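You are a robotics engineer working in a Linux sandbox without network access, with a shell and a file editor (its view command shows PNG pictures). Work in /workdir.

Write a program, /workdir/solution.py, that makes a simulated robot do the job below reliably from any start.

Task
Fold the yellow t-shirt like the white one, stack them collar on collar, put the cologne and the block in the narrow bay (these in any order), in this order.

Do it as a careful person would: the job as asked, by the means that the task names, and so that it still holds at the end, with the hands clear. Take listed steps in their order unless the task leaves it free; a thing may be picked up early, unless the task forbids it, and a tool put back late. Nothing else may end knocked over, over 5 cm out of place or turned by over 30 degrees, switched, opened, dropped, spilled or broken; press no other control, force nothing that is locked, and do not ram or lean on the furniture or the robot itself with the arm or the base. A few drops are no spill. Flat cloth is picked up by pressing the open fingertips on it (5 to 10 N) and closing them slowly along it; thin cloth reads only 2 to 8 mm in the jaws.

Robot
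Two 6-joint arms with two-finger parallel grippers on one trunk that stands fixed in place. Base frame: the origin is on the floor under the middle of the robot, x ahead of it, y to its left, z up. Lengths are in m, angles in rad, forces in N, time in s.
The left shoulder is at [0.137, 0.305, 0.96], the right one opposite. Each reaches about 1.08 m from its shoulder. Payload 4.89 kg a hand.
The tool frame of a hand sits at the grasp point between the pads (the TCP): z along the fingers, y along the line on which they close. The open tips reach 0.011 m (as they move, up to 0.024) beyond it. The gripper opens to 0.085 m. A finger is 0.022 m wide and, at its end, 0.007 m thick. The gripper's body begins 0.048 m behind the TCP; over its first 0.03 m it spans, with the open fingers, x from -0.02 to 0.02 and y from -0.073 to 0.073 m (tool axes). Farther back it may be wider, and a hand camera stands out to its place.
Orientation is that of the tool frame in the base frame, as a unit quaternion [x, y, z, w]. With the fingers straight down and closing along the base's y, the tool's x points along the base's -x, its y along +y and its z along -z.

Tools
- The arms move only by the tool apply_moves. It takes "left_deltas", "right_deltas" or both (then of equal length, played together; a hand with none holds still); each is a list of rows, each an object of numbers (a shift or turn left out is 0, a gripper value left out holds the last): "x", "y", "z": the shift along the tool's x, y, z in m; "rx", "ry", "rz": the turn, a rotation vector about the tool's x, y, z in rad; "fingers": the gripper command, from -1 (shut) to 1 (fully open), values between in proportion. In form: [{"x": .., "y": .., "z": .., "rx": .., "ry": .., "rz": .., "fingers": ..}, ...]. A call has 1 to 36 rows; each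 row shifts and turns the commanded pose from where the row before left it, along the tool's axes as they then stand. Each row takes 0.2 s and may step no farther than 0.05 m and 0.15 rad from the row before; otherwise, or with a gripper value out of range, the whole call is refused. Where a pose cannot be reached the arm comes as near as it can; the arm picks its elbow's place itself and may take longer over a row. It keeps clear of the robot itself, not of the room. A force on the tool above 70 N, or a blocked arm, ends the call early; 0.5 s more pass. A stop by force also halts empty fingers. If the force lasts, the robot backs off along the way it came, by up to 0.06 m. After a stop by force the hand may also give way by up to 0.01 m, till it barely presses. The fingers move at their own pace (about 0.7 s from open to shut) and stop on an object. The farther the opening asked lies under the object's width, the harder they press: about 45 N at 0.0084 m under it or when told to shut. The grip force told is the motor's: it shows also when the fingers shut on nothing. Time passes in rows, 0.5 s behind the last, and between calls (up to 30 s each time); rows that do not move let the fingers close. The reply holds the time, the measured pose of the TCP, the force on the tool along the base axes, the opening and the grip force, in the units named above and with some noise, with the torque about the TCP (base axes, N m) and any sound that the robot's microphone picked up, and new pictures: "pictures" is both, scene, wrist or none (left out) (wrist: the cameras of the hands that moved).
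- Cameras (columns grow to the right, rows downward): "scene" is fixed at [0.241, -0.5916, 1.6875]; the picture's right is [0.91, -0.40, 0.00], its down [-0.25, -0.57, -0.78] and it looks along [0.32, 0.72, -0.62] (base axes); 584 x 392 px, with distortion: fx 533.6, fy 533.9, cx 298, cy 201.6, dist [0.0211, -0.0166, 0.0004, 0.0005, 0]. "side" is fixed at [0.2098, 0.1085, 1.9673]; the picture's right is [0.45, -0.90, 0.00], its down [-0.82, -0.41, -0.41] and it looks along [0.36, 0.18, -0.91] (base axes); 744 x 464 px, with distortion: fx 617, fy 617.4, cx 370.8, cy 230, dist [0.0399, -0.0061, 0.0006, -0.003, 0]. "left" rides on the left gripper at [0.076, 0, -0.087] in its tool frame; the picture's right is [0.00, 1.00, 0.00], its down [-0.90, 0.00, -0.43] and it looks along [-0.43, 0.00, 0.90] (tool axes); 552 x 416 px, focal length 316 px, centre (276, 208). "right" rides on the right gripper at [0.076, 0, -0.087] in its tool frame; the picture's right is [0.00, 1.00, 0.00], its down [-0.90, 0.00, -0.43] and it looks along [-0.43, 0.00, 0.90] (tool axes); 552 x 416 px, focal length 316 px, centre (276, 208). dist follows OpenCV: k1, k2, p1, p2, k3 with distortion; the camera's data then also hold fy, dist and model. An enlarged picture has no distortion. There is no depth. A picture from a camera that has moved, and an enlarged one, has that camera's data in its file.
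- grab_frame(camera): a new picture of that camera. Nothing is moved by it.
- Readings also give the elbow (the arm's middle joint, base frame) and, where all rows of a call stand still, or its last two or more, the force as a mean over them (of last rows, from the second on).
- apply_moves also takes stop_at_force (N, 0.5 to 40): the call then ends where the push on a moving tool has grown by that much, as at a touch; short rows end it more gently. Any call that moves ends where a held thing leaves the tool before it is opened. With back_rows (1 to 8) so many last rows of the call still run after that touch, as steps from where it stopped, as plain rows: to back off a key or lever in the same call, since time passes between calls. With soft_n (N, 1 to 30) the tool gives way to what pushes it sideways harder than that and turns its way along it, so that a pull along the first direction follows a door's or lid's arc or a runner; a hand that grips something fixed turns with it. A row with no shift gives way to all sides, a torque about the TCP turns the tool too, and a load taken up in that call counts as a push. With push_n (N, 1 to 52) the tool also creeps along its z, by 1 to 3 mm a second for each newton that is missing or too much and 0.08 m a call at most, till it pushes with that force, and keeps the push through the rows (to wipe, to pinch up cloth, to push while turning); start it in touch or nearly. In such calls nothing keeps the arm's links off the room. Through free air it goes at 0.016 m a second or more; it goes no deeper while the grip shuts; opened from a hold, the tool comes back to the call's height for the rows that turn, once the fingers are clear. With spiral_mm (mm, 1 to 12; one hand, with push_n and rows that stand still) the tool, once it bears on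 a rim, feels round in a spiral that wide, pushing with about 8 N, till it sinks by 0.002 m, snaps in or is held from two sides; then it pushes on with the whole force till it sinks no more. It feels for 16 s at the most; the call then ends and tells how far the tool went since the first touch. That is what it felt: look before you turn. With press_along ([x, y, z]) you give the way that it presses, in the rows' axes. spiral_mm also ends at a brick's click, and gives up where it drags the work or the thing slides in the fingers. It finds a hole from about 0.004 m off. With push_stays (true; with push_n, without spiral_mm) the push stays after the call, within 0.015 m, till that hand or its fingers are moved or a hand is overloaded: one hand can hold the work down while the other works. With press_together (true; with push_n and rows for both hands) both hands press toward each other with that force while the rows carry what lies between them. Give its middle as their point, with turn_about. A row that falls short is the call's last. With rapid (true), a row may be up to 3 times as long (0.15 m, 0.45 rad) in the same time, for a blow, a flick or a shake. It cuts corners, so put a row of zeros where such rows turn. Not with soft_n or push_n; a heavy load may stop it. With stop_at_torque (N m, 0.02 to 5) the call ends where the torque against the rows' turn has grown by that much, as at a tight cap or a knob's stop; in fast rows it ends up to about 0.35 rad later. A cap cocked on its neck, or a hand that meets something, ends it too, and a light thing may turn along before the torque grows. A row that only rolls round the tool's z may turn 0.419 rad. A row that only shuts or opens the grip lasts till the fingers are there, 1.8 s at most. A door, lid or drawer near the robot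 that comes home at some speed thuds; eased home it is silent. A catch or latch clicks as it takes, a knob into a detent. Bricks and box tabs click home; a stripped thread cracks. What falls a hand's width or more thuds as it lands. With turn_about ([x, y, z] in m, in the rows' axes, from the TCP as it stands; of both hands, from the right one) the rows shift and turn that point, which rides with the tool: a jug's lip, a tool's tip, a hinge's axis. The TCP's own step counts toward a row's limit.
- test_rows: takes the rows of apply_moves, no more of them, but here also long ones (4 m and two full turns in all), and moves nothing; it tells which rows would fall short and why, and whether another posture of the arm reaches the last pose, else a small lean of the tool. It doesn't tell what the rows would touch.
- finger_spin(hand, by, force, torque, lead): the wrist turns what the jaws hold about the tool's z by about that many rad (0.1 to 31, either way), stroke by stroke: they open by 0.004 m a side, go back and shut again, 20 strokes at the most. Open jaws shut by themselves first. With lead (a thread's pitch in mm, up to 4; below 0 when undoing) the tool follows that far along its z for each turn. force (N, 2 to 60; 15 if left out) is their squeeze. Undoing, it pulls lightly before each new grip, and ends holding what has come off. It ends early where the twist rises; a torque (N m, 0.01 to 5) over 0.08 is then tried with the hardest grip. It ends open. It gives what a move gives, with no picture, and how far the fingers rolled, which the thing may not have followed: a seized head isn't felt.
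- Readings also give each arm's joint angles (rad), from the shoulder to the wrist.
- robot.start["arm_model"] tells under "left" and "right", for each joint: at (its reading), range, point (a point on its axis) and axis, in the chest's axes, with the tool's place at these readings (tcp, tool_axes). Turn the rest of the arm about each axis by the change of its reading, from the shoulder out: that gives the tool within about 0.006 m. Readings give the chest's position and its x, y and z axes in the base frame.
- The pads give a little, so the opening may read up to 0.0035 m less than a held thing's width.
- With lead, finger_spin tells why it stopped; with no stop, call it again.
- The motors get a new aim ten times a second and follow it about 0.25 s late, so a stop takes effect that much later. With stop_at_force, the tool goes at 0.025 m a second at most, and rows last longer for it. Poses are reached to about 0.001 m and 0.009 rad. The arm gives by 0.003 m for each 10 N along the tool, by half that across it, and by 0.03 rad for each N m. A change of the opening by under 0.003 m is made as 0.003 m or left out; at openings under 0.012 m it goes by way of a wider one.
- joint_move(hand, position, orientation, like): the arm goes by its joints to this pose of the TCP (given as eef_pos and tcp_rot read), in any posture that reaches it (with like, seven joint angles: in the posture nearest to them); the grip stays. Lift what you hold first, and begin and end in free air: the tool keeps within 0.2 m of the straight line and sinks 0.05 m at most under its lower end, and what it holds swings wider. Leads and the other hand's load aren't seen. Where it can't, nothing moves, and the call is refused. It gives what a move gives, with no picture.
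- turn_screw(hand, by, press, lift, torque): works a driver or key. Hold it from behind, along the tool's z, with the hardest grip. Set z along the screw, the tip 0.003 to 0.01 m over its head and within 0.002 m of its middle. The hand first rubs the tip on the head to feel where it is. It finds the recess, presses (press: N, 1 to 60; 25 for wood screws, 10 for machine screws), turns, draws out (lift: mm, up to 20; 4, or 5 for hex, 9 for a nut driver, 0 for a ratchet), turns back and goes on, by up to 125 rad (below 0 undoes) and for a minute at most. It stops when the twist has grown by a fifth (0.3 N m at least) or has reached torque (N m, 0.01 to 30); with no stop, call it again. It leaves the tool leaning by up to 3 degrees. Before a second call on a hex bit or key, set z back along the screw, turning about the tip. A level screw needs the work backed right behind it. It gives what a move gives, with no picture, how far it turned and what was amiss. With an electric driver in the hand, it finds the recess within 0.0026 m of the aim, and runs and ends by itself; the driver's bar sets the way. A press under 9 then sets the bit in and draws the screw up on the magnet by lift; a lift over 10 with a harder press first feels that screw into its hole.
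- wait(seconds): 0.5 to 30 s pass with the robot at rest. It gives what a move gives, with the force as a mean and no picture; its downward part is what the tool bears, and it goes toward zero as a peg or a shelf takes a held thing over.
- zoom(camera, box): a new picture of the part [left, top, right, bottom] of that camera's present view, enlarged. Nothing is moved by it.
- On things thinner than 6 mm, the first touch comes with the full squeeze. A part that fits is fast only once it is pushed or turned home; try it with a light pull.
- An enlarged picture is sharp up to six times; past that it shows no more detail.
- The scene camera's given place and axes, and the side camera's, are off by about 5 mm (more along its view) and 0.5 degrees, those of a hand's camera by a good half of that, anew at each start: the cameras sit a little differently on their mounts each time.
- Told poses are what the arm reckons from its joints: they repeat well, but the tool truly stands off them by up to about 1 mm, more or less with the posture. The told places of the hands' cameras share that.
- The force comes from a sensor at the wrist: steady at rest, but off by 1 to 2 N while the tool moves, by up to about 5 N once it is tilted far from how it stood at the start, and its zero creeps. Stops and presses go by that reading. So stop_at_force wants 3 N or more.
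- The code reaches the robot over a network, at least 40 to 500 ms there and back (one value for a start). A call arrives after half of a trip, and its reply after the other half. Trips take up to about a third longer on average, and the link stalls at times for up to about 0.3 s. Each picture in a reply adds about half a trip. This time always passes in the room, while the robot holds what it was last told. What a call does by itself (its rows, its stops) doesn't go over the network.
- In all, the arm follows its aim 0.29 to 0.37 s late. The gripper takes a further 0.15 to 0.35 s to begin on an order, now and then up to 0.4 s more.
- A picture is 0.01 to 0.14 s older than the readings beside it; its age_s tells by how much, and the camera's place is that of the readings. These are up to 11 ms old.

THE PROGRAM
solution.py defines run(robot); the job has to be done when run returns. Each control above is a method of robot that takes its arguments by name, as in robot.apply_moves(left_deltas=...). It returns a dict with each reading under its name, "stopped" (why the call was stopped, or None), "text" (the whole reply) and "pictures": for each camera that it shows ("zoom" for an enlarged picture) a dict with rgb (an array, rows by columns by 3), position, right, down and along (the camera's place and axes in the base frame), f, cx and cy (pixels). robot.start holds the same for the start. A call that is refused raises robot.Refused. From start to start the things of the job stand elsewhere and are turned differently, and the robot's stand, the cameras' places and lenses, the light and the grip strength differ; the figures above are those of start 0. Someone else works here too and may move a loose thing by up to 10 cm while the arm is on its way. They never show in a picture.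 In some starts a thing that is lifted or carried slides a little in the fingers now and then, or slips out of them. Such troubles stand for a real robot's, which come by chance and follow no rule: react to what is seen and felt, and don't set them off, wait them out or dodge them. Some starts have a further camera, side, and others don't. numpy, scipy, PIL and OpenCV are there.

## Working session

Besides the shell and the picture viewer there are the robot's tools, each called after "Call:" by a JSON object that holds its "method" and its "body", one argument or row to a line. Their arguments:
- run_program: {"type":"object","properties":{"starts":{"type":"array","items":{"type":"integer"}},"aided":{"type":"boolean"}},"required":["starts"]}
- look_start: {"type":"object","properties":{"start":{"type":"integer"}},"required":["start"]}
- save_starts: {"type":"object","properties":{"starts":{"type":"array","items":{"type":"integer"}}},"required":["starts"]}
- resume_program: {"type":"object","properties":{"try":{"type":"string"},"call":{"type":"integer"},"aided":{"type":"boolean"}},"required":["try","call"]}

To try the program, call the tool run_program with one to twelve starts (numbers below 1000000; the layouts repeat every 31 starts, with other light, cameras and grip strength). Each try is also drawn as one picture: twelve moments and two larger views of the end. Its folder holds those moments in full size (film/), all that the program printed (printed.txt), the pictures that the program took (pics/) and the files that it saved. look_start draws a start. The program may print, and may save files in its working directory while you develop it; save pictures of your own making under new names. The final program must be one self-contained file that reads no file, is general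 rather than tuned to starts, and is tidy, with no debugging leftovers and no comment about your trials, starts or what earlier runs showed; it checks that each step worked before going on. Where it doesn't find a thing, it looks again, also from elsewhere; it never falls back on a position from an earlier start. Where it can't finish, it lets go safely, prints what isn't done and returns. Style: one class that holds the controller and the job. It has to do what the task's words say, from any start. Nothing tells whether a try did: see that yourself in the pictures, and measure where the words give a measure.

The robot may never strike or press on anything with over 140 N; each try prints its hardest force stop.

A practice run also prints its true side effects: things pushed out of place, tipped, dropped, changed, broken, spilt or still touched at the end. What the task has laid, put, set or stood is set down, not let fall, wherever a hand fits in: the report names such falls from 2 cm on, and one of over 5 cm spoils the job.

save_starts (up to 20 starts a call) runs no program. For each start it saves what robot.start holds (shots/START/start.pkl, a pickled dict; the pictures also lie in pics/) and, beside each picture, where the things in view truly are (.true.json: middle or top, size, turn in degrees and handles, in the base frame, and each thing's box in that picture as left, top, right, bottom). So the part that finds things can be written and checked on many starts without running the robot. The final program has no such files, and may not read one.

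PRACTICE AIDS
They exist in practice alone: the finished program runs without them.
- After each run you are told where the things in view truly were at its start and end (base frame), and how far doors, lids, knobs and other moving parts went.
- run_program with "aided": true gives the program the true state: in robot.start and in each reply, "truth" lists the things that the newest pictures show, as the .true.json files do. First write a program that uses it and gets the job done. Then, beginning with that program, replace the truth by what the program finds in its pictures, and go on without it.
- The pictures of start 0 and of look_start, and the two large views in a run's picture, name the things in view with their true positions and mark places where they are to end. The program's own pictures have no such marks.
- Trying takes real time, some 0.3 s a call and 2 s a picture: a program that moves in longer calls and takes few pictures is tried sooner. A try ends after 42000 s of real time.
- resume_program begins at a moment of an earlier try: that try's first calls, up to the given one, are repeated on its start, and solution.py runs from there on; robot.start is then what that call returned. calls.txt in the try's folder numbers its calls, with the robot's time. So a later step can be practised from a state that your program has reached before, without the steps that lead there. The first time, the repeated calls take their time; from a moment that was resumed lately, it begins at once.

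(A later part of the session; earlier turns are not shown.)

View /workdir/view/a.png

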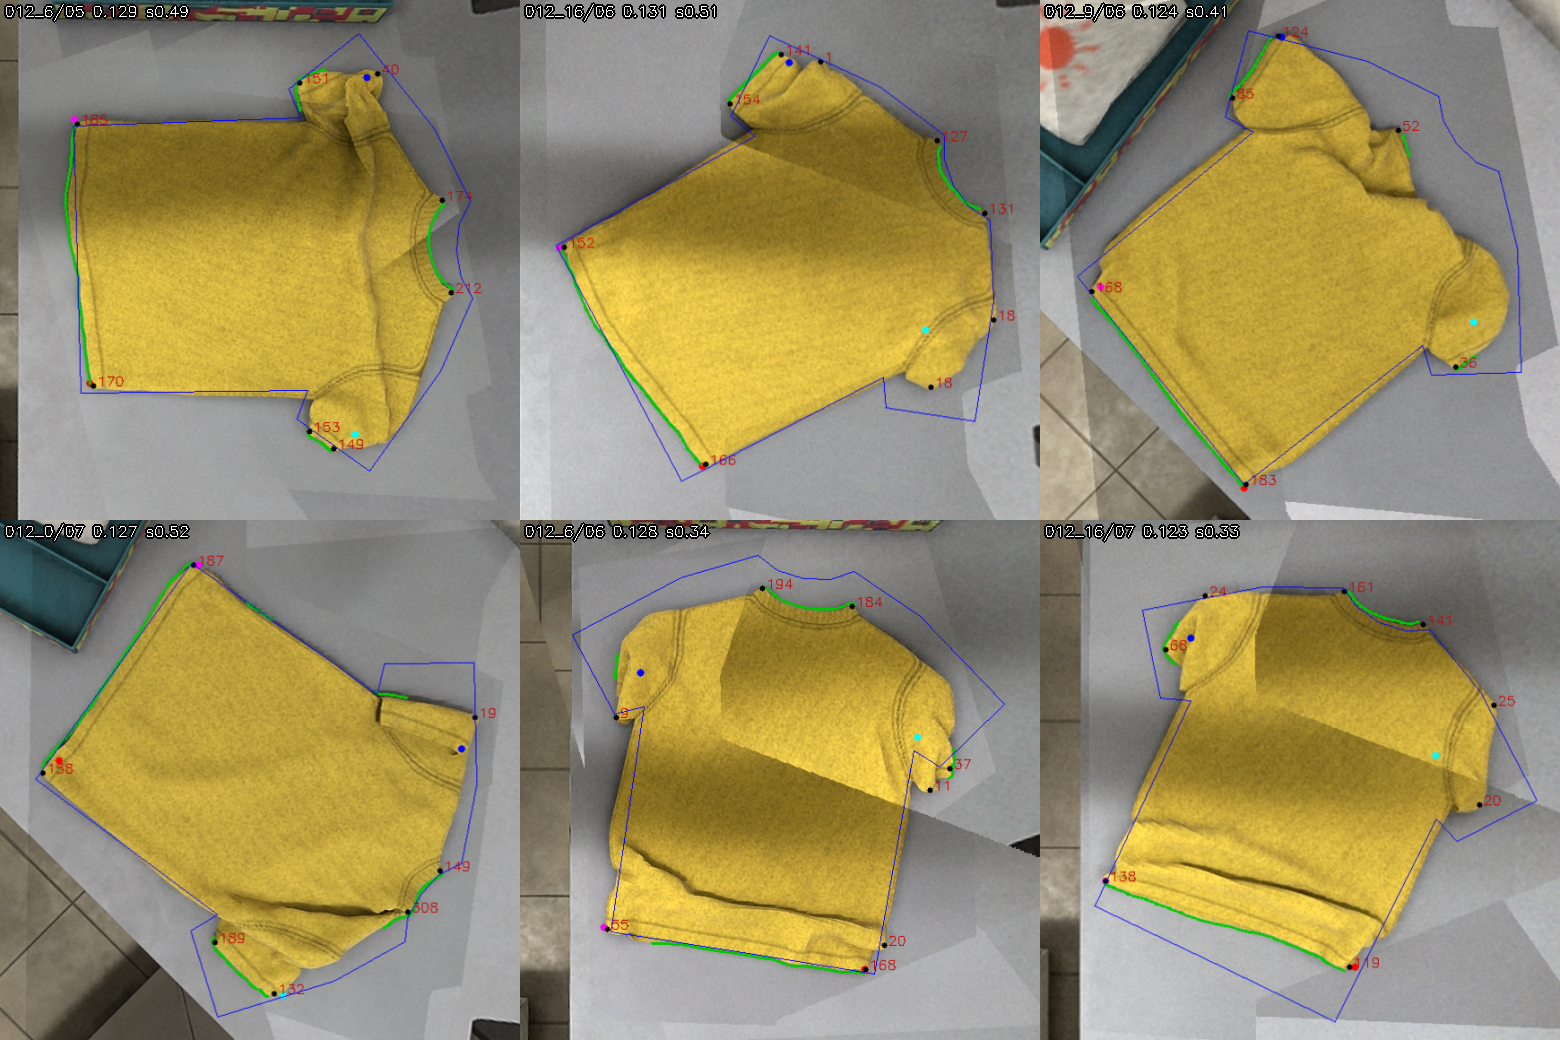

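```bash
cd /workdir; ls; wc -l src/* dev/*.py; cat src/a_core.py
```

```text
__pycache__
dev
pics
runs
shots
solution.py
src
start0
view
   328 src/a_core.py
   312 src/b_see.py
   236 src/c_things.py
   313 src/d_cloth.py
    40 src/e_open.py
    57 dev/base.py
    40 dev/devjob.py
    15 dev/e1.py
    13 dev/e2.py
    15 dev/e3.py
     2 dev/e4.py
     5 dev/e5.py
    15 dev/e6.py
    17 dev/e7.py
    17 dev/geo.py
    42 dev/kin.py
    28 dev/lib.py
    12 dev/rows.py
    18 dev/sheet.py
    15 dev/show.py
     6 dev/t_c.py
    13 dev/t_col.py
    20 dev/t_cz.py
    11 dev/t_gap.py
     7 dev/t_kin.py
    12 dev/t_plan.py
    28 dev/t_room.py
    19 dev/t_st.py
    13 dev/t_table.py
    10 dev/t_tp.py
    57 dev/tail.py
     8 dev/truth.py
  1744 total
"""Fold the yellow t-shirt, stack it on the white one and put cologne and block into the narrow bay."""
import cv2
import numpy as np
from scipy import ndimage, optimize, spatial
from scipy.spatial.transform import Rotation

HANDS = ('left', 'right')
UP = np.array([0.0, 0.0, 1.0])
TIP = 0.024                      # the shut fingertips reach this far beyond the TCP
OPEN = 0.085
CAMERA = np.array([0.076, 0.0, -0.087])
FINGERS_DOWN = np.diag([-1.0, 1.0, -1.0])
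TRAY_HEIGHT, PILE_HEIGHT, TRAY_FLOOR = 0.034, 0.022, 0.004
BLOCK_SIDE = 0.04
BOTTLE_RADIUS, CAP_RADIUS, BOTTLE_HEIGHT = 0.018, 0.0108, 0.09
MAP_STEP = 0.001
STITCH = 0.035                   # how much darker a row of stitches is than the cloth beside it

# Half of the flat shirt's outline (along from the hem, across from the middle), and the edges between its points.
PATTERN = np.array([(0.0, 0.0), (0.0, 0.149), (0.253, 0.152), (0.24, 0.184), (0.32, 0.244), (0.402, 0.135),
                    (0.44, 0.054), (0.427, 0.03), (0.423, 0.0)])
EDGES = ('hem', 'side', 'armpit', 'cuff', 'sleeve', 'shoulder', 'collar', 'collar')

# Ways to hang the shirt between the hands: the likely and the longest span, the length that hangs down, and half
# of the outline that it covers once it is laid down, from the middle between the hands.
CORNER_HOLD = dict(span=0.37, longest=0.5, hang=0.31, half=[(0.02, 0.22), (-0.2, 0.2), (-0.3, 0.08)])
SHOULDER_HOLD = dict(span=0.22, longest=0.33, hang=0.405, half=(PATTERN[1:7] - [0.4, 0])[::-1])
HEM_HOLD = dict(span=0.25, longest=0.31, hang=0.425, half=[0.015, 0] - PATTERN[1:7] * [1, -1])


class Failed(Exception):
    """A step could not be done."""


def unit(v):
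    v = np.asarray(v, float)
    return v / np.maximum(np.linalg.norm(v, axis=-1, keepdims=True), 1e-9)


def heading(angle):
    return np.stack([np.cos(angle), np.sin(angle)], -1)


def angle_of(v):
    return np.arctan2(v[..., 1], v[..., 0])


def left_of(v):
    return np.stack([-v[..., 1], v[..., 0]], -1)


def wrap(angle):
    return (angle + np.pi) % (2 * np.pi) - np.pi


def length(v):
    return np.linalg.norm(v, axis=-1)


def at_height(xy, z):
    xy = np.asarray(xy, float)
    return np.concatenate([xy, np.broadcast_to(z, xy.shape[:-1])[..., None]], -1)


def disc(radius):
    return cv2.getStructuringElement(cv2.MORPH_ELLIPSE, (2 * int(radius) + 1,) * 2)


def morph(mask, operation, radius):
    return cv2.morphologyEx(mask.astype(np.uint8), operation, disc(radius)) > 0


def largest(mask):
    count, labels, stats, _ = cv2.connectedComponentsWithStats(mask.astype(np.uint8))
    return labels == 1 + np.argmax(stats[1:, cv2.CC_STAT_AREA]) if count > 1 else mask & False


class Job:
    """Controller and job.

    A hand pose is the vector [x, y, z, yaw, lean x, lean y, opening]: the place of the fingertips, the way
    that the hand camera faces, the lean of the fingers away from straight down, and the opening of the jaws.
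    """

    def __init__(self, robot):
        self.robot = robot
        self.state = robot.start
        self.arms = {hand: self.measure_arm(hand) for hand in HANDS}
        self.opening = {hand: self.state[hand + '_grip_width'] for hand in HANDS}
        self.z = 0.75
        self.table = self.tray = self.pile = self.bay = None
        self.things, self.gains = {}, {}
        self.shirt_at = self.shirt_outline = None
        self.shirt_top = 0.08

    def note(self, text):
        print('%6.1f s: %s' % (self.state['clock'], text), flush=True)

    # ---------------------------------------------------------------- kinematics

    def measure_arm(self, hand):
        """Link lengths and joint ranges from the robot's own arm model."""
        model, joints = self.state['arm_model'][hand], [0, 1, 3, 4, 5, 6]
        point = np.array(model['point'])[joints] + self.state['chest position']
        axis = np.array(model['axis'])[joints]
        tcp = np.array(model['tcp']) + self.state['chest position']
        return dict(base=point[0], side=-np.sign(axis[0][2]), limits=np.array(model['range'])[joints],
                    upper=length(np.cross(point[2] - point[1], axis[1])),
                    fore=length(np.cross(point[3] - point[2], axis[1])),
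                    offset=(point[4] - point[0]) @ axis[1], wrist=abs((point[5] - point[4]) @ axis[4]),
                    tool=abs((tcp - point[4]) @ axis[5]))

    @staticmethod
    def frame(pose):
        """TCP position and rotation matrix of one pose or of an array of poses."""
        flat = np.reshape(pose, (-1, 7))
        swing = Rotation.from_rotvec(at_height(-left_of(flat[:, 4:6]), 0.0))
        turn = (swing * Rotation.from_rotvec(flat[:, 3:4] * UP)).as_matrix() @ FINGERS_DOWN
        turn = turn.reshape(np.shape(pose)[:-1] + (3, 3))
        return pose[..., :3] - TIP * turn[..., 2], turn

    def bearing(self, hand, point):
        return angle_of(np.asarray(point)[..., :2] - self.arms[hand]['base'][:2])

    def distance(self, hand, point):
        return length(np.asarray(point)[..., :2] - self.arms[hand]['base'][:2])

    def pose(self, hand, point, yaw, tilt=0.0, opening=None):
        """A pose that is tilted about the jaws' line; the yaw is unwound to lie within the wrist's range."""
        bearing = self.bearing(hand, point)
        return np.array([*point, bearing + wrap(yaw - bearing), *(tilt * heading(yaw)),
                         self.opening[hand] if opening is None else opening])

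    def now(self, hand):
        """The measured pose of a hand."""
        turn = Rotation.from_quat(self.state[hand + '_tcp_rot'])
        along = turn.apply(UP)
        lean = unit(along[:2]) * np.arccos(np.clip(-along[2], -1, 1))
        facing = (Rotation.from_rotvec(at_height(left_of(lean), 0.0)) * turn).apply([-1.0, 0, 0])
        pose = self.pose(hand, np.array(self.state[hand + '_eef_pos']) + TIP * along, angle_of(facing))
        pose[4:6] = lean
        return pose

    def joints(self, hand, pose):
        """Joint angles, spare reach, and the chain shoulder, elbow, wrists, TCP, camera."""
        arm = self.arms[hand]
        tcp, turn = self.frame(pose)
        along, across = turn[..., 2], turn[..., 0]
        centre = tcp - arm['tool'] * along
        radius = np.maximum(self.distance(hand, centre), abs(arm['offset']) + 1e-6)
        azimuth = self.bearing(hand, centre) - np.arcsin(arm['offset'] / radius)
        out, normal = at_height(heading(azimuth), 0.0), at_height(left_of(heading(azimuth)), 0.0)
        hinge = unit(np.cross(along, normal))
        wrist = centre - arm['wrist'] * hinge
        far, high = ((wrist - arm['base']) * out).sum(-1), wrist[..., 2] - arm['base'][2]
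        span = np.hypot(far, high)
        upper, fore = arm['upper'], arm['fore']
        bend = np.arccos(np.clip((span ** 2 - upper ** 2 - fore ** 2) / (2 * upper * fore), -1, 1))
        lift = np.arctan2(far, high) - np.arctan2(fore * np.sin(bend), upper + fore * np.cos(bend))
        pitch = lift + bend - np.arctan2((hinge * out).sum(-1), hinge[..., 2]) + np.pi / 2
        roll = np.arctan2((np.cross(hinge, across) * along).sum(-1), -(hinge * across).sum(-1))
        angles = np.stack([-arm['side'] * azimuth, lift, bend, (pitch + 1.3) % (2 * np.pi) - 1.3,
                           np.arccos(np.clip(-arm['side'] * (along * normal).sum(-1), -1, 1)),
                           arm['side'] * roll], -1)
        shoulder = arm['base'] + arm['offset'] * normal
        elbow = arm['base'] + upper * (out * np.sin(lift)[..., None] + UP * np.cos(lift)[..., None])
        chain = [shoulder, elbow + arm['offset'] * normal, elbow, wrist - arm['offset'] * normal, wrist, centre,
                 tcp - 0.05 * along, tcp + turn @ CAMERA]
        return angles, upper + fore - span, np.stack(chain, -2)

    def feasible(self, hand, pose, spare=0.008):
        """Whether the arm reaches these poses and keeps off the table and the wall behind it."""
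        angles, left, chain = self.joints(hand, pose)
        limits = self.arms[hand]['limits']
        good = (left >= spare) & (np.sin(angles[..., 4]) > 0.45)
        good &= ((angles > limits[:, 0] + 0.12) & (angles < limits[:, 1] - 0.12)).all(-1)
        good &= (chain[..., 3:6, 2].min(-1) > self.z + 0.125) & (chain[..., 7, 2] > self.z + 0.042)
        if self.table:
            good &= self.on_table(chain[..., :2])[..., 1].max(-1) < self.table['size'][1] - 0.075
        return good

    def leaned(self, hand, poses, spare=0.008):
        """How far each pose must lean away from the shoulder to be reached (nan where nothing helps)."""
        amounts = np.arange(0.0, 1.45, 0.05)
        trials = np.repeat(poses[..., None, :], len(amounts), -2)
        trials[..., 4:6] += heading(self.bearing(hand, poses))[..., None, :] * amounts[:, None]
        good = self.feasible(hand, trials, spare) & (length(trials[..., 4:6]) < 1.45)
        return np.where(good.any(-1), amounts[good.argmax(-1)], np.nan)

    def within_reach(self, hand, pose):
        """The pose with as much outward lean as it needs."""
        pose = np.array(pose, float)
        pose[4:6] += heading(self.bearing(hand, pose)) * np.nan_to_num(self.leaned(hand, pose), nan=0.6)
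        return pose

    def body(self, hand, pose):
        """Points along the links of an arm."""
        chain = self.joints(hand, pose)[2]
        steps = np.linspace(0, 1, 8)[:, None]
        return np.concatenate([chain[..., None, i, :] * (1 - steps) + chain[..., None, i + 1, :] * steps
                               for i in range(chain.shape[-2] - 1)], -2)

    def arm_gap(self, poses):
        """Room between the two arms, less what the robot keeps free round its links, for each pair of poses."""
        one, other = (self.body(hand, poses[hand]) for hand in HANDS)
        radii = np.repeat([0.135, 0.06, 0.065, 0.05, 0.05, 0.045, 0.035], 8)
        return (length(one[..., None, :] - other[..., None, :, :]) - radii - radii[:, None]).min((-1, -2))

    def keep_apart(self, dense):
        """Lean the hand that reaches across outward, which draws its wrist away from the other arm."""
        hand = max(HANDS, key=lambda hand: abs(dense[hand][:, 1].mean() - self.arms[hand]['base'][1]))
        outward, need = heading(self.bearing(hand, dense[hand])), np.zeros(len(dense[hand]))
        for _ in range(10):
            trial = dense[hand].copy()
            trial[:, 4:6] += outward * (need[:, None] + 0.1)
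            now = dense[hand] + np.pad(outward * need[:, None], ((0, 0), (4, 1)))
            gap = self.arm_gap({**dense, hand: now})
            more = (gap < 0) & (self.arm_gap({**dense, hand: trial}) > gap) & self.feasible(hand, trial, 0.0)
            if not more.any():
                break
            need += 0.1 * more
        dense[hand][:, 4:6] += outward * self.ramped(need)[:, None]

    # ---------------------------------------------------------------- motion

    def read(self, reply):
        if 'left_eef_pos' in reply:
            self.state = reply
        return reply

    def move(self, paths, speed=0.24, rest=0, **options):
        """Play lists of poses (equally many for each hand) and return why the motion was stopped, if it was."""
        ends = {hand: [self.now(hand)] + [np.asarray(p, float) for p in path] for hand, path in paths.items()}
        dense = {hand: [ends[hand][0]] for hand in paths}
        for leg in range(len(next(iter(paths.values())))):
            count = 1
            for hand in paths:
                a, b = ends[hand][leg:leg + 2]
                count = max(count, length(self.frame(b)[0] - self.frame(a)[0]) / (0.2 * speed),
                            np.hypot(b[3] - a[3], length(b[4:6] - a[4:6])) / 0.135, abs(b[6] - a[6]) / 0.03)
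            for hand in paths:
                dense[hand] += list(np.linspace(*ends[hand][leg:leg + 2], int(np.ceil(count - 0.02)) + 1)[1:])
        dense = {hand: self.keep_in_reach(hand, np.array(poses)) for hand, poses in dense.items()}
        if len(dense) == 2:
            self.keep_apart(dense)
        rows = self.rows(dense)
        for hand in paths:
            rows[hand] += [{}] * rest
        for first in range(0, len(next(iter(rows.values()))), 36):
            batch = {hand + '_deltas': rows[hand][first:first + 36] for hand in paths}
            reply = self.read(self.robot.apply_moves(**batch, **options))
            for hand in paths:
                told = [row['fingers'] for row in batch[hand + '_deltas'] if 'fingers' in row]
                if told:
                    self.opening[hand] = (told[-1] + 1) / 2 * OPEN
            if reply['stopped']:
                return reply['stopped']
        return None

    def keep_in_reach(self, hand, poses):
        """Add outward lean, smoothly, wherever a path would leave the arm's reach."""
        need = self.ramped(np.nan_to_num(self.leaned(hand, poses, 0.003)))
        poses[:, 4:6] += heading(self.bearing(hand, poses)) * need[:, None]
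        return poses

    @staticmethod
    def ramped(need):
        """The least values along a path that cover the needs, change gently and begin at zero."""
        index = np.arange(len(need))
        return np.maximum((need * (index > 0) - 0.06 * abs(index[:, None] - index)).max(1), 0) * (index > 0)

    def rows(self, dense):
        """Rows for apply_moves; a step that is too long for one row is split."""
        frames = {hand: self.frame(poses) for hand, poses in dense.items()}
        rows = {hand: [] for hand in dense}
        for i in range(len(next(iter(dense.values()))) - 1):
            steps = {hand: (tcp[i + 1] - tcp[i], Rotation.from_matrix(turn[i].T @ turn[i + 1]).as_rotvec())
                     for hand, (tcp, turn) in frames.items()}
            parts = max(1, *(int(np.ceil(max(length(s) / 0.0498, length(t) / 0.149))) for s, t in steps.values()))
            for hand, (shift, turn) in steps.items():
                for part in range(parts):
                    axes = frames[hand][1][i] @ Rotation.from_rotvec(turn * part / parts).as_matrix()
                    values = np.concatenate([axes.T @ shift, turn]) / parts
                    row = dict(zip(('x', 'y', 'z', 'rx', 'ry', 'rz'), map(float, values)))
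                    if abs(dense[hand][i + 1, 6] - dense[hand][i, 6]) > 1e-5:
                        row['fingers'] = float(np.clip(2 * dense[hand][i + 1, 6] / OPEN - 1, -1, 1))
                    rows[hand].append(row)
        return rows

    @staticmethod
    def shifted(pose, by=(0, 0, 0), z=None, opening=None):
        pose = np.array(pose, float)
        pose[:len(by)] += by
        if z is not None:
            pose[2] = z
        if opening is not None:
            pose[6] = opening
        return pose

    def route(self, hand, goal, clearance=0.15):
        """Three poses that take a hand up, across and down to its goal."""
        start = self.now(hand)
        level = self.z + clearance
        return [self.within_reach(hand, self.shifted(start, z=level)) if start[2] < level - 0.01 else start,
                self.within_reach(hand, self.shifted(goal, z=level)) if goal[2] < level - 0.01 else goal, goal]

    def home(self, hand):
        base = self.arms[hand]['base']
        return self.pose(hand, [base[0] + 0.36, base[1], self.z + 0.3], 0.0, opening=OPEN)

    def travel(self, goals, clearance=0.15):
        """Take hands to their goals through free air; an idle hand that is in the way goes home meanwhile."""
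        paths = {hand: self.route(hand, goal, clearance) for hand, goal in goals.items()}
        for idle in set(HANDS) - set(goals):
            busy, = goals
            stations = [self.now(busy), *paths[busy]]
            between = np.concatenate([np.linspace(a, b, 4) for a, b in zip(stations, stations[1:])])
            if self.arm_gap({busy: between, idle: self.now(idle)}).min() < 0.05:
                self.move({idle: self.route(idle, self.home(idle), 0.2)})
        return self.move(paths)

    def touch_down(self, hands, depth, force=5.0):
        """Lower hands by at most depth; true if they met something."""
        return bool(self.move({hand: [self.shifted(self.now(hand), [0, 0, -depth])] for hand in hands},
                              speed=0.05, stop_at_force=force))

    def width(self, hand):
        return self.state[hand + '_grip_width']
```

```bash
cd /workdir; cat src/b_see.py
```

```text
    # ---------------------------------------------------------------- pictures

    @staticmethod
    def project(picture, points):
        """Pixel places of points in the base frame."""
        offset = np.asarray(points, float) - picture['position']
        depth = np.maximum(offset @ picture['along'], 1e-3)
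        x, y = offset @ picture['right'] / depth, offset @ picture['down'] / depth
        if picture.get('dist') is not None:
            k1, k2, p1, p2, k3 = picture['dist']
            r2 = np.minimum(x * x + y * y, 1.0)
            gain = 1 + k1 * r2 + k2 * r2 ** 2 + k3 * r2 ** 3
            x, y = (x * gain + 2 * p1 * x * y + p2 * (r2 + 2 * x * x),
                    y * gain + p1 * (r2 + 2 * y * y) + 2 * p2 * x * y)
        pixels = np.stack([picture['cx'] + picture['f'] * x, picture['cy'] + picture.get('fy', picture['f']) * y], -1)
        return np.clip(pixels, -1e4, 1e4)

    @staticmethod
    def ray(picture, pixels):
        pixels = np.asarray(pixels, float)
        x, y = (pixels[..., 0] - picture['cx']) / picture['f'], (pixels[..., 1] - picture['cy']) / picture['f']
        return unit(x[..., None] * picture['right'] + y[..., None] * picture['down'] + picture['along'])

    def unproject(self, picture, pixels, z):
        """Where the rays through pixels meet the level z."""
        ray = self.ray(picture, pixels)
        return (picture['position'] + ray * ((z - picture['position'][2]) / np.minimum(ray[..., 2:], -0.05)))[..., :2]

    def prepare(self, picture, camera):
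        """Add to a picture the mask of the pixels that the robot does not hide."""
        picture = dict(picture)
        hidden = np.zeros(picture['rgb'].shape[:2], np.uint8)
        for hand in HANDS:
            pose = self.now(hand)
            tcp, turn = self.frame(pose)
            gap = self.width(hand) / 2
            for side in (-1, 1):
                box = [[x, side * y, z] for x, z, ys in ((0.014, 0.026 - 0.15 * gap, (gap - 0.003, gap + 0.012)),
                                                         (0.022, -0.02, (gap - 0.006, gap + 0.03)),
                                                         (0.024, -0.06, (0.0, 0.075)))
                       for y in ys for x in (x, -x)]
                pixels = self.project(picture, tcp + np.array(box) @ turn.T)
                cv2.fillConvexPoly(hidden, cv2.convexHull(pixels.astype(np.int32)), 1)
            if hand != camera:
                for point in self.body(hand, pose):
                    depth = (point - picture['position']) @ picture['along']
                    if depth > 0.1:
                        centre = tuple(int(v) for v in self.project(picture, point))
                        cv2.circle(hidden, centre, int(picture['f'] * 0.08 / depth), 1, -1)
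        picture['free'] = ~morph(hidden, cv2.MORPH_DILATE, max(1, picture['f'] / 70))
        return self.balanced(picture, camera)

    def balanced(self, picture, camera):
        """The picture with its colour cast taken out, so that the table is grey."""
        if self.table:
            grid = self.grid(self.table['corner'] + self.table['size'] / 2 @ self.table['axes'], 1.4, 0.01)
            rgb, valid = self.rectify(picture, grid, self.z)
            bare = valid & (self.table_margin(grid) > 0.02) & (np.ptp(rgb, axis=-1) < 0.25 * rgb.max(-1))
            if self.tray:
                bare &= self.outside(self.tray, grid) > 0.02
            if bare.sum() > 150:
                grey = np.median(rgb[bare], 0)
                self.gains[camera] = grey.mean() / grey
        return dict(picture, rgb=picture['rgb'].astype(np.float32) * np.float32(self.gains.get(camera, 1.0)))

    def snap(self, camera):
        return self.prepare(self.read(self.robot.grab_frame(camera=camera))['pictures'][camera], camera)

    @staticmethod
    def grid(centre, size, step):
        """Table places of the cells of a square map; seen from above, x runs along its columns."""
        ticks = (np.arange(int(size / step)) + 0.5) * step - size / 2
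        return np.stack(np.meshgrid(centre[0] + ticks, centre[1] - ticks), -1)

    @staticmethod
    def place_of(grid, cells):
        step = grid[0, 1, 0] - grid[0, 0, 0]
        return grid[0, 0] + np.asarray(cells, float) * [step, -step]

    @staticmethod
    def cell_of(grid, places):
        step = grid[0, 1, 0] - grid[0, 0, 0]
        return (np.asarray(places) - grid[0, 0]) / [step, -step]

    def rectify(self, picture, grid, z):
        """The picture as a map of the level z, and where it is valid."""
        pixels = self.project(picture, at_height(grid, z)).astype(np.float32)
        colour = cv2.remap(picture['rgb'], pixels, None, cv2.INTER_CUBIC, borderMode=cv2.BORDER_REPLICATE)
        return colour.astype(np.float32), cv2.remap(picture['free'].astype(np.uint8), pixels, None, cv2.INTER_NEAREST) > 0

    @staticmethod
    def coloured(rgb, colour):
        """Mask of the pixels of one of the job's colours."""
        r, g, b = np.moveaxis(cv2.GaussianBlur(rgb.astype(np.float32), (0, 0), 0.8) + 4, -1, 0)
        if colour == 'yellow':
            return (b < 0.56 * r) & (b < 0.62 * g) & (g > 0.66 * r) & (g < 1.04 * r) & (r > 40)
        if colour == 'red':
            return (g < 0.62 * r) & (b < 0.64 * r) & (b > 0.68 * g) & (r > 45)
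        if colour == 'orange':
            return (g < 0.64 * r) & (b < 0.5 * r) & (r > 60)
        if colour == 'teal':
            return (r < 0.78 * g) & (b > 0.82 * g) & (b < 1.25 * g) & (g < 135)
        return (r < 0.77 * b) & (g < 0.92 * b) & (g > 0.68 * b)

    def blob(self, picture, colour):
        """Pixel at the middle of the largest patch of a colour, or None."""
        patch = largest(morph(self.coloured(picture['rgb'], colour) & picture['free'], cv2.MORPH_OPEN, 2))
        return np.argwhere(patch).mean(0)[::-1] if patch.sum() > 250 else None

    def view_pose(self, hand, target, height, yaw=None):
        """A reachable pose from which the hand camera looks at a table place as steeply as it can."""
        bearing = self.bearing(hand, target)
        options = np.array([(back, tilt, h) for back in np.arange(-0.04, 0.5, 0.02)
                            for tilt in np.arange(-0.3, 1.1, 0.05) for h in height * np.array([1.0, 0.9, 0.8])])
        back, tilt, h = options.T
        off_axis = np.arctan2(back, h) - tilt - 0.445
        facing = bearing if yaw is None else yaw
        poses = np.zeros((len(options), 7))
        poses[:, 3], poses[:, 4:6], poses[:, 6] = facing, tilt[:, None] * heading(facing), OPEN
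        tcp, turn = self.frame(poses)
        poses[:, :3] = at_height(target - back[:, None] * heading(facing), self.z + h) - tcp - turn @ CAMERA
        cost = abs(np.arctan2(back, h)) + 4 * abs(off_axis + 0.16) + 1.5 * (1 - h / height)
        cost[~self.feasible(hand, poses, 0.02) | (self.distance(hand, poses) < 0.3)] = np.inf
        if not np.isfinite(cost.min()):
            raise Failed('no place to look from')
        return poses[cost.argmin()]

    def nearer_hand(self, point):
        return min(HANDS, key=lambda hand: self.distance(hand, point))

    def look(self, target, height=0.5, hand=None):
        hand = hand or self.nearer_hand(target)
        self.travel({hand: self.view_pose(hand, np.asarray(target), height)})
        return self.snap(hand)

    # ---------------------------------------------------------------- the table and what stands on it

    def on_table(self, points):
        """Coordinates along the table's front edge and from there to the wall."""
        return (np.asarray(points) - self.table['corner']) @ self.table['axes'].T

    def table_margin(self, points):
        inside = self.on_table(points)
        return np.minimum(inside, self.table['size'] - inside).min(-1)

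    def fit_table(self, pictures, heap):
        """The rectangle round the heap that best holds the table's colour."""
        step = 0.005
        grid = self.grid(heap, 2.4, step)
        votes, weights = np.zeros(grid.shape[:2]), np.full(grid.shape[:2], 1e-3)
        ring = abs(length(grid - heap) - 0.19) < 0.06
        for picture in pictures:
            rgb, valid = self.rectify(picture, grid, self.z)
            wanted = np.any([self.coloured(rgb, c) for c in ('yellow', 'teal')], 0)
            logs = np.log(cv2.GaussianBlur(rgb, (0, 0), 1.0) + 4)
            tint, light = logs[..., 0] + logs[..., 1] - 2 * logs[..., 2], logs.mean(-1)
            sample = valid & ~morph(wanted, cv2.MORPH_DILATE, 3) & (ring if (ring & valid).sum() > 800 else True)
            sample &= tint < np.percentile(tint[sample], 30) + 0.06
            like = (abs(tint - np.median(tint[sample])) < 0.11) & (abs(light - np.median(light[sample])) < 0.4)
            weight = valid * (picture['f'] / length(at_height(grid, self.z) - picture['position']) / 500) ** 2
            weight = weight * (4.0 if picture.get('dist') is None else 1.0)
            votes += weight * np.where(like | wanted, 1.0, -1.0)
            weights += weight
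        score = (votes / weights - 0.15 * (weights < 2e-3)).astype(np.float32)
        middle = len(score) // 2

        def best_box(angle):
            spin = cv2.getRotationMatrix2D((middle - 0.5, middle - 0.5), -np.degrees(angle), 1)
            turned = cv2.warpAffine(score, spin, score.shape, borderValue=-0.15)
            top, bottom, left, right = middle - 20, middle + 20, middle - 20, middle + 20
            for _ in range(3):
                line = turned[top:bottom].sum(0)
                left, right = middle - 1 - np.cumsum(line[middle - 1::-1]).argmax(), middle + 1 + np.cumsum(line[middle:]).argmax()
                line = turned[:, left:right].sum(1)
                top, bottom = middle - 1 - np.cumsum(line[middle - 1::-1]).argmax(), middle + 1 + np.cumsum(line[middle:]).argmax()
            return turned[top:bottom, left:right].sum(), angle, (left, right, top, bottom)

        angle = max(best_box(a) for a in np.radians(np.arange(-45, 45, 3)))[1]
        _, angle, (left, right, top, bottom) = max(best_box(a) for a in angle + np.radians(np.arange(-2, 2.1, 0.25)))
        axes = np.array([heading(angle), left_of(heading(angle))])
        size = np.array([right - left, bottom - top]) * step
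        centre = heap + np.array([(left + right) / 2 - middle, middle - (top + bottom) / 2]) * step @ axes
        if size[1] > size[0]:
            axes, size = axes[::-1], size[::-1]
        back = axes[1] * np.sign(axes[1] @ centre)
        axes = np.array([-left_of(back), back])
        self.table = dict(corner=centre - size / 2 @ axes, axes=axes, size=size)

    def fit_rectangle(self, grid, mask):
        """Centre, long direction and (length, width) of the smallest rectangle round a mask."""
        corners = self.place_of(grid, cv2.boxPoints(cv2.minAreaRect(np.argwhere(mask)[:, ::-1].astype(np.float32))))
        sides = sorted([corners[1] - corners[0], corners[2] - corners[1]], key=length, reverse=True)
        return dict(centre=corners.mean(0), along=unit(sides[0]), size=length(np.array(sides)))

    @staticmethod
    def within(box, points):
        """Coordinates of points along and across a rectangle, from its centre."""
        return (np.asarray(points) - box['centre']) @ np.array([box['along'], left_of(box['along'])]).T

    def outside(self, box, points):
        """Distance of points from a rectangle, negative within it."""
        over = abs(self.within(box, points)) - box['size'] / 2
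        return length(np.maximum(over, 0)) + np.minimum(over.max(-1), 0)

    def fit_tray(self, picture, near):
        """Find the tray and its narrow bay; false if the picture does not show all of it."""
        grid = self.grid(near, 0.8, 0.001)
        rgb, valid = self.rectify(picture, grid, self.z + TRAY_HEIGHT)
        teal = largest(morph(self.coloured(rgb, 'teal') & valid, cv2.MORPH_OPEN, 4))
        if teal.sum() < 15000:
            return False
        tray = self.fit_rectangle(grid, teal)
        inner = self.outside(tray, grid) < 0
        if (inner & ~valid).sum() > 0.06 * inner.sum() or abs(tray['size'][0] / tray['size'][1] - 1.47) > 0.12:
            self.tray = self.tray or tray
            return False
        along, across = np.moveaxis(self.within(tray, grid), -1, 0)
        if along[teal].mean() > 0:
            tray['along'], along = -tray['along'], -along
        strip = teal & (abs(across) < 0.4 * tray['size'][1])
        ticks = np.round((along[strip] + tray['size'][0] / 2) * 1000).astype(int).clip(0)
        profile = np.bincount(ticks, rgb[strip].sum(-1)) / np.maximum(np.bincount(ticks), 1)
        ridge = ndimage.gaussian_filter1d(profile, 1) - ndimage.median_filter(profile, 15)
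        divider = (60 + ridge[60:100].argmax()) / 1000
        self.tray = tray
        self.bay = dict(centre=tray['centre'] + tray['along'] * (divider - tray['size'][0]) / 2,
                        along=left_of(tray['along']), size=np.array([tray['size'][1] - 0.006, divider - 0.004]))
        return True

    def fit_pile(self, picture):
        """Find the folded white shirt in the tray; its direction 'along' points to its collar."""
        grid = self.grid(self.tray['centre'], 0.5, 0.001)
        rgb, valid = self.rectify(picture, grid, self.z + PILE_HEIGHT)
        inner = (self.outside(self.tray, grid) < -0.008) & valid
        bright = inner & (rgb[..., 0] > 0.88 * rgb[..., 1]) & (rgb[..., 0] > 0.55 * np.percentile(rgb[inner][:, 0], 90))
        shirt = ndimage.binary_fill_holes(largest(morph(bright, cv2.MORPH_OPEN, 3)))
        if shirt.sum() < 20000:
            return False
        pile = self.fit_rectangle(grid, shirt)
        along = self.within(pile, grid[shirt])[:, 0]
        rim = pile['size'][0] / 2 - 0.02
        if (along > rim).sum() > (along < -rim).sum():
            pile['along'] = -pile['along']
        self.pile = pile
        return True

    def silhouette(self, picture, place, rings, count=16, yaw=0.0):
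        """Outline in a picture of an upright solid, given by its rings (radius, height)."""
        rim = heading(yaw + (np.arange(count) + 0.5) * 2 * np.pi / count)
        points = np.concatenate([at_height(place + radius * rim, height) for radius, height in rings])
        return cv2.convexHull(self.project(picture, points).astype(np.float32))

    def fit_block(self, picture, pixels, z):
        """(quality, place, yaw) of the cube whose outline best matches red pixels."""
        hull = cv2.convexHull(pixels.astype(np.float32))
        radius = (BLOCK_SIDE - 0.002) / 2 ** 0.5

        def mismatch(v):
            model = self.silhouette(picture, v[:2], [(radius, z + 0.001), (radius, z + BLOCK_SIDE)], 4, v[2])
            common = cv2.intersectConvexConvex(hull, model)[0]
            return 1 - common / (cv2.contourArea(hull) + cv2.contourArea(model) - common)

        middle, fits = self.unproject(picture, pixels.mean(0), z + 0.028), []
        for start in at_height(np.tile(middle, (3, 1)), [0.0, 0.52, 1.05]):
            simplex = start + np.vstack([np.zeros(3), np.diag([0.006, 0.006, 0.25])])
            fits.append(optimize.minimize(mismatch, start, method='Nelder-Mead',
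                                          options=dict(initial_simplex=simplex, xatol=3e-3, fatol=2e-3)))
        fit = min(fits, key=lambda fit: fit.fun)
        return 1 - fit.fun, fit.x[:2], fit.x[2]

    def fit_cologne(self, picture, pixels, z):
        """(quality, place, 0) of the standing bottle that best explains blue pixels; the label may hide its side."""
        body = [(BOTTLE_RADIUS, z + 0.056), (BOTTLE_RADIUS - 0.004, z + 0.065), (CAP_RADIUS, z + 0.068)]
        parts = [([(BOTTLE_RADIUS, z + 0.002)] + body, 0.4), (body, 1.0),
                 ([(CAP_RADIUS, z + 0.068), (CAP_RADIUS, z + BOTTLE_HEIGHT)], -1.0)]
        place = self.unproject(picture, pixels.mean(0), z + 0.05)
        for _ in range(3):
            anchor = self.project(picture, at_height(place, z + 0.06))
            half = int(0.075 * picture['f'] / length(at_height(place, z + 0.06) - picture['position']))
            origin = np.round(anchor) - half
            weights = np.full((2 * half + 1,) * 2, -1.0, np.float32)
            for rings, weight in parts:
                outline = self.silhouette(picture, place, rings) - origin
                cv2.fillConvexPoly(weights, np.round(outline * 16).astype(np.int32), weight, shift=4)
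            blue = np.zeros_like(weights)
            inside = (pixels - origin)[(abs(pixels - origin - half) <= half).all(1)].astype(int)
            blue[inside[:, 1], inside[:, 0]] = 1
            score = cv2.GaussianBlur(cv2.filter2D(blue, -1, weights + 1, borderType=cv2.BORDER_CONSTANT), (0, 0), 1.0)
            shift = np.array(np.unravel_index(score.argmax(), score.shape))[::-1] - half
            place = self.unproject(picture, anchor + shift, z + 0.06)
        return min(1.3 * blue[weights == 1].mean(), 1) * blue[weights > 0].sum() / len(pixels), place, 0.0

    def fit_thing(self, name, picture, in_bay=False):
        """Best match of the block or the cologne in a picture: (quality, place, yaw); the quality is 0 to 1."""
        z = self.z + in_bay * TRAY_FLOOR
        mask = self.coloured(picture['rgb'], 'red' if name == 'block' else 'blue') & picture['free']
        scale = picture['f'] / (picture['position'][2] - z)
        mask = morph(mask, cv2.MORPH_OPEN, scale * 0.0008)
        count, labels = cv2.connectedComponents(morph(mask, cv2.MORPH_DILATE, scale * 0.012).astype(np.uint8))
        labels[~mask] = 0
        sizes = np.bincount(labels.ravel(), minlength=count)[1:]
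        best = (0.0, None, 0.0)
        for label in 1 + np.argsort(-sizes)[:6]:
            pixels = np.argwhere(labels == label)[:, ::-1]
            if not (0.008 * scale) ** 2 < len(pixels) < (0.1 * scale) ** 2:
                continue
            fit = (self.fit_block if name == 'block' else self.fit_cologne)(picture, pixels, z)
            on_table = self.table_margin(fit[1]) > -0.01 and self.outside(self.tray, fit[1]) > 0
            if self.outside(self.bay, fit[1]) < 0 if in_bay else on_table:
                best = max(best, fit, key=lambda fit: fit[0])
        return best
```

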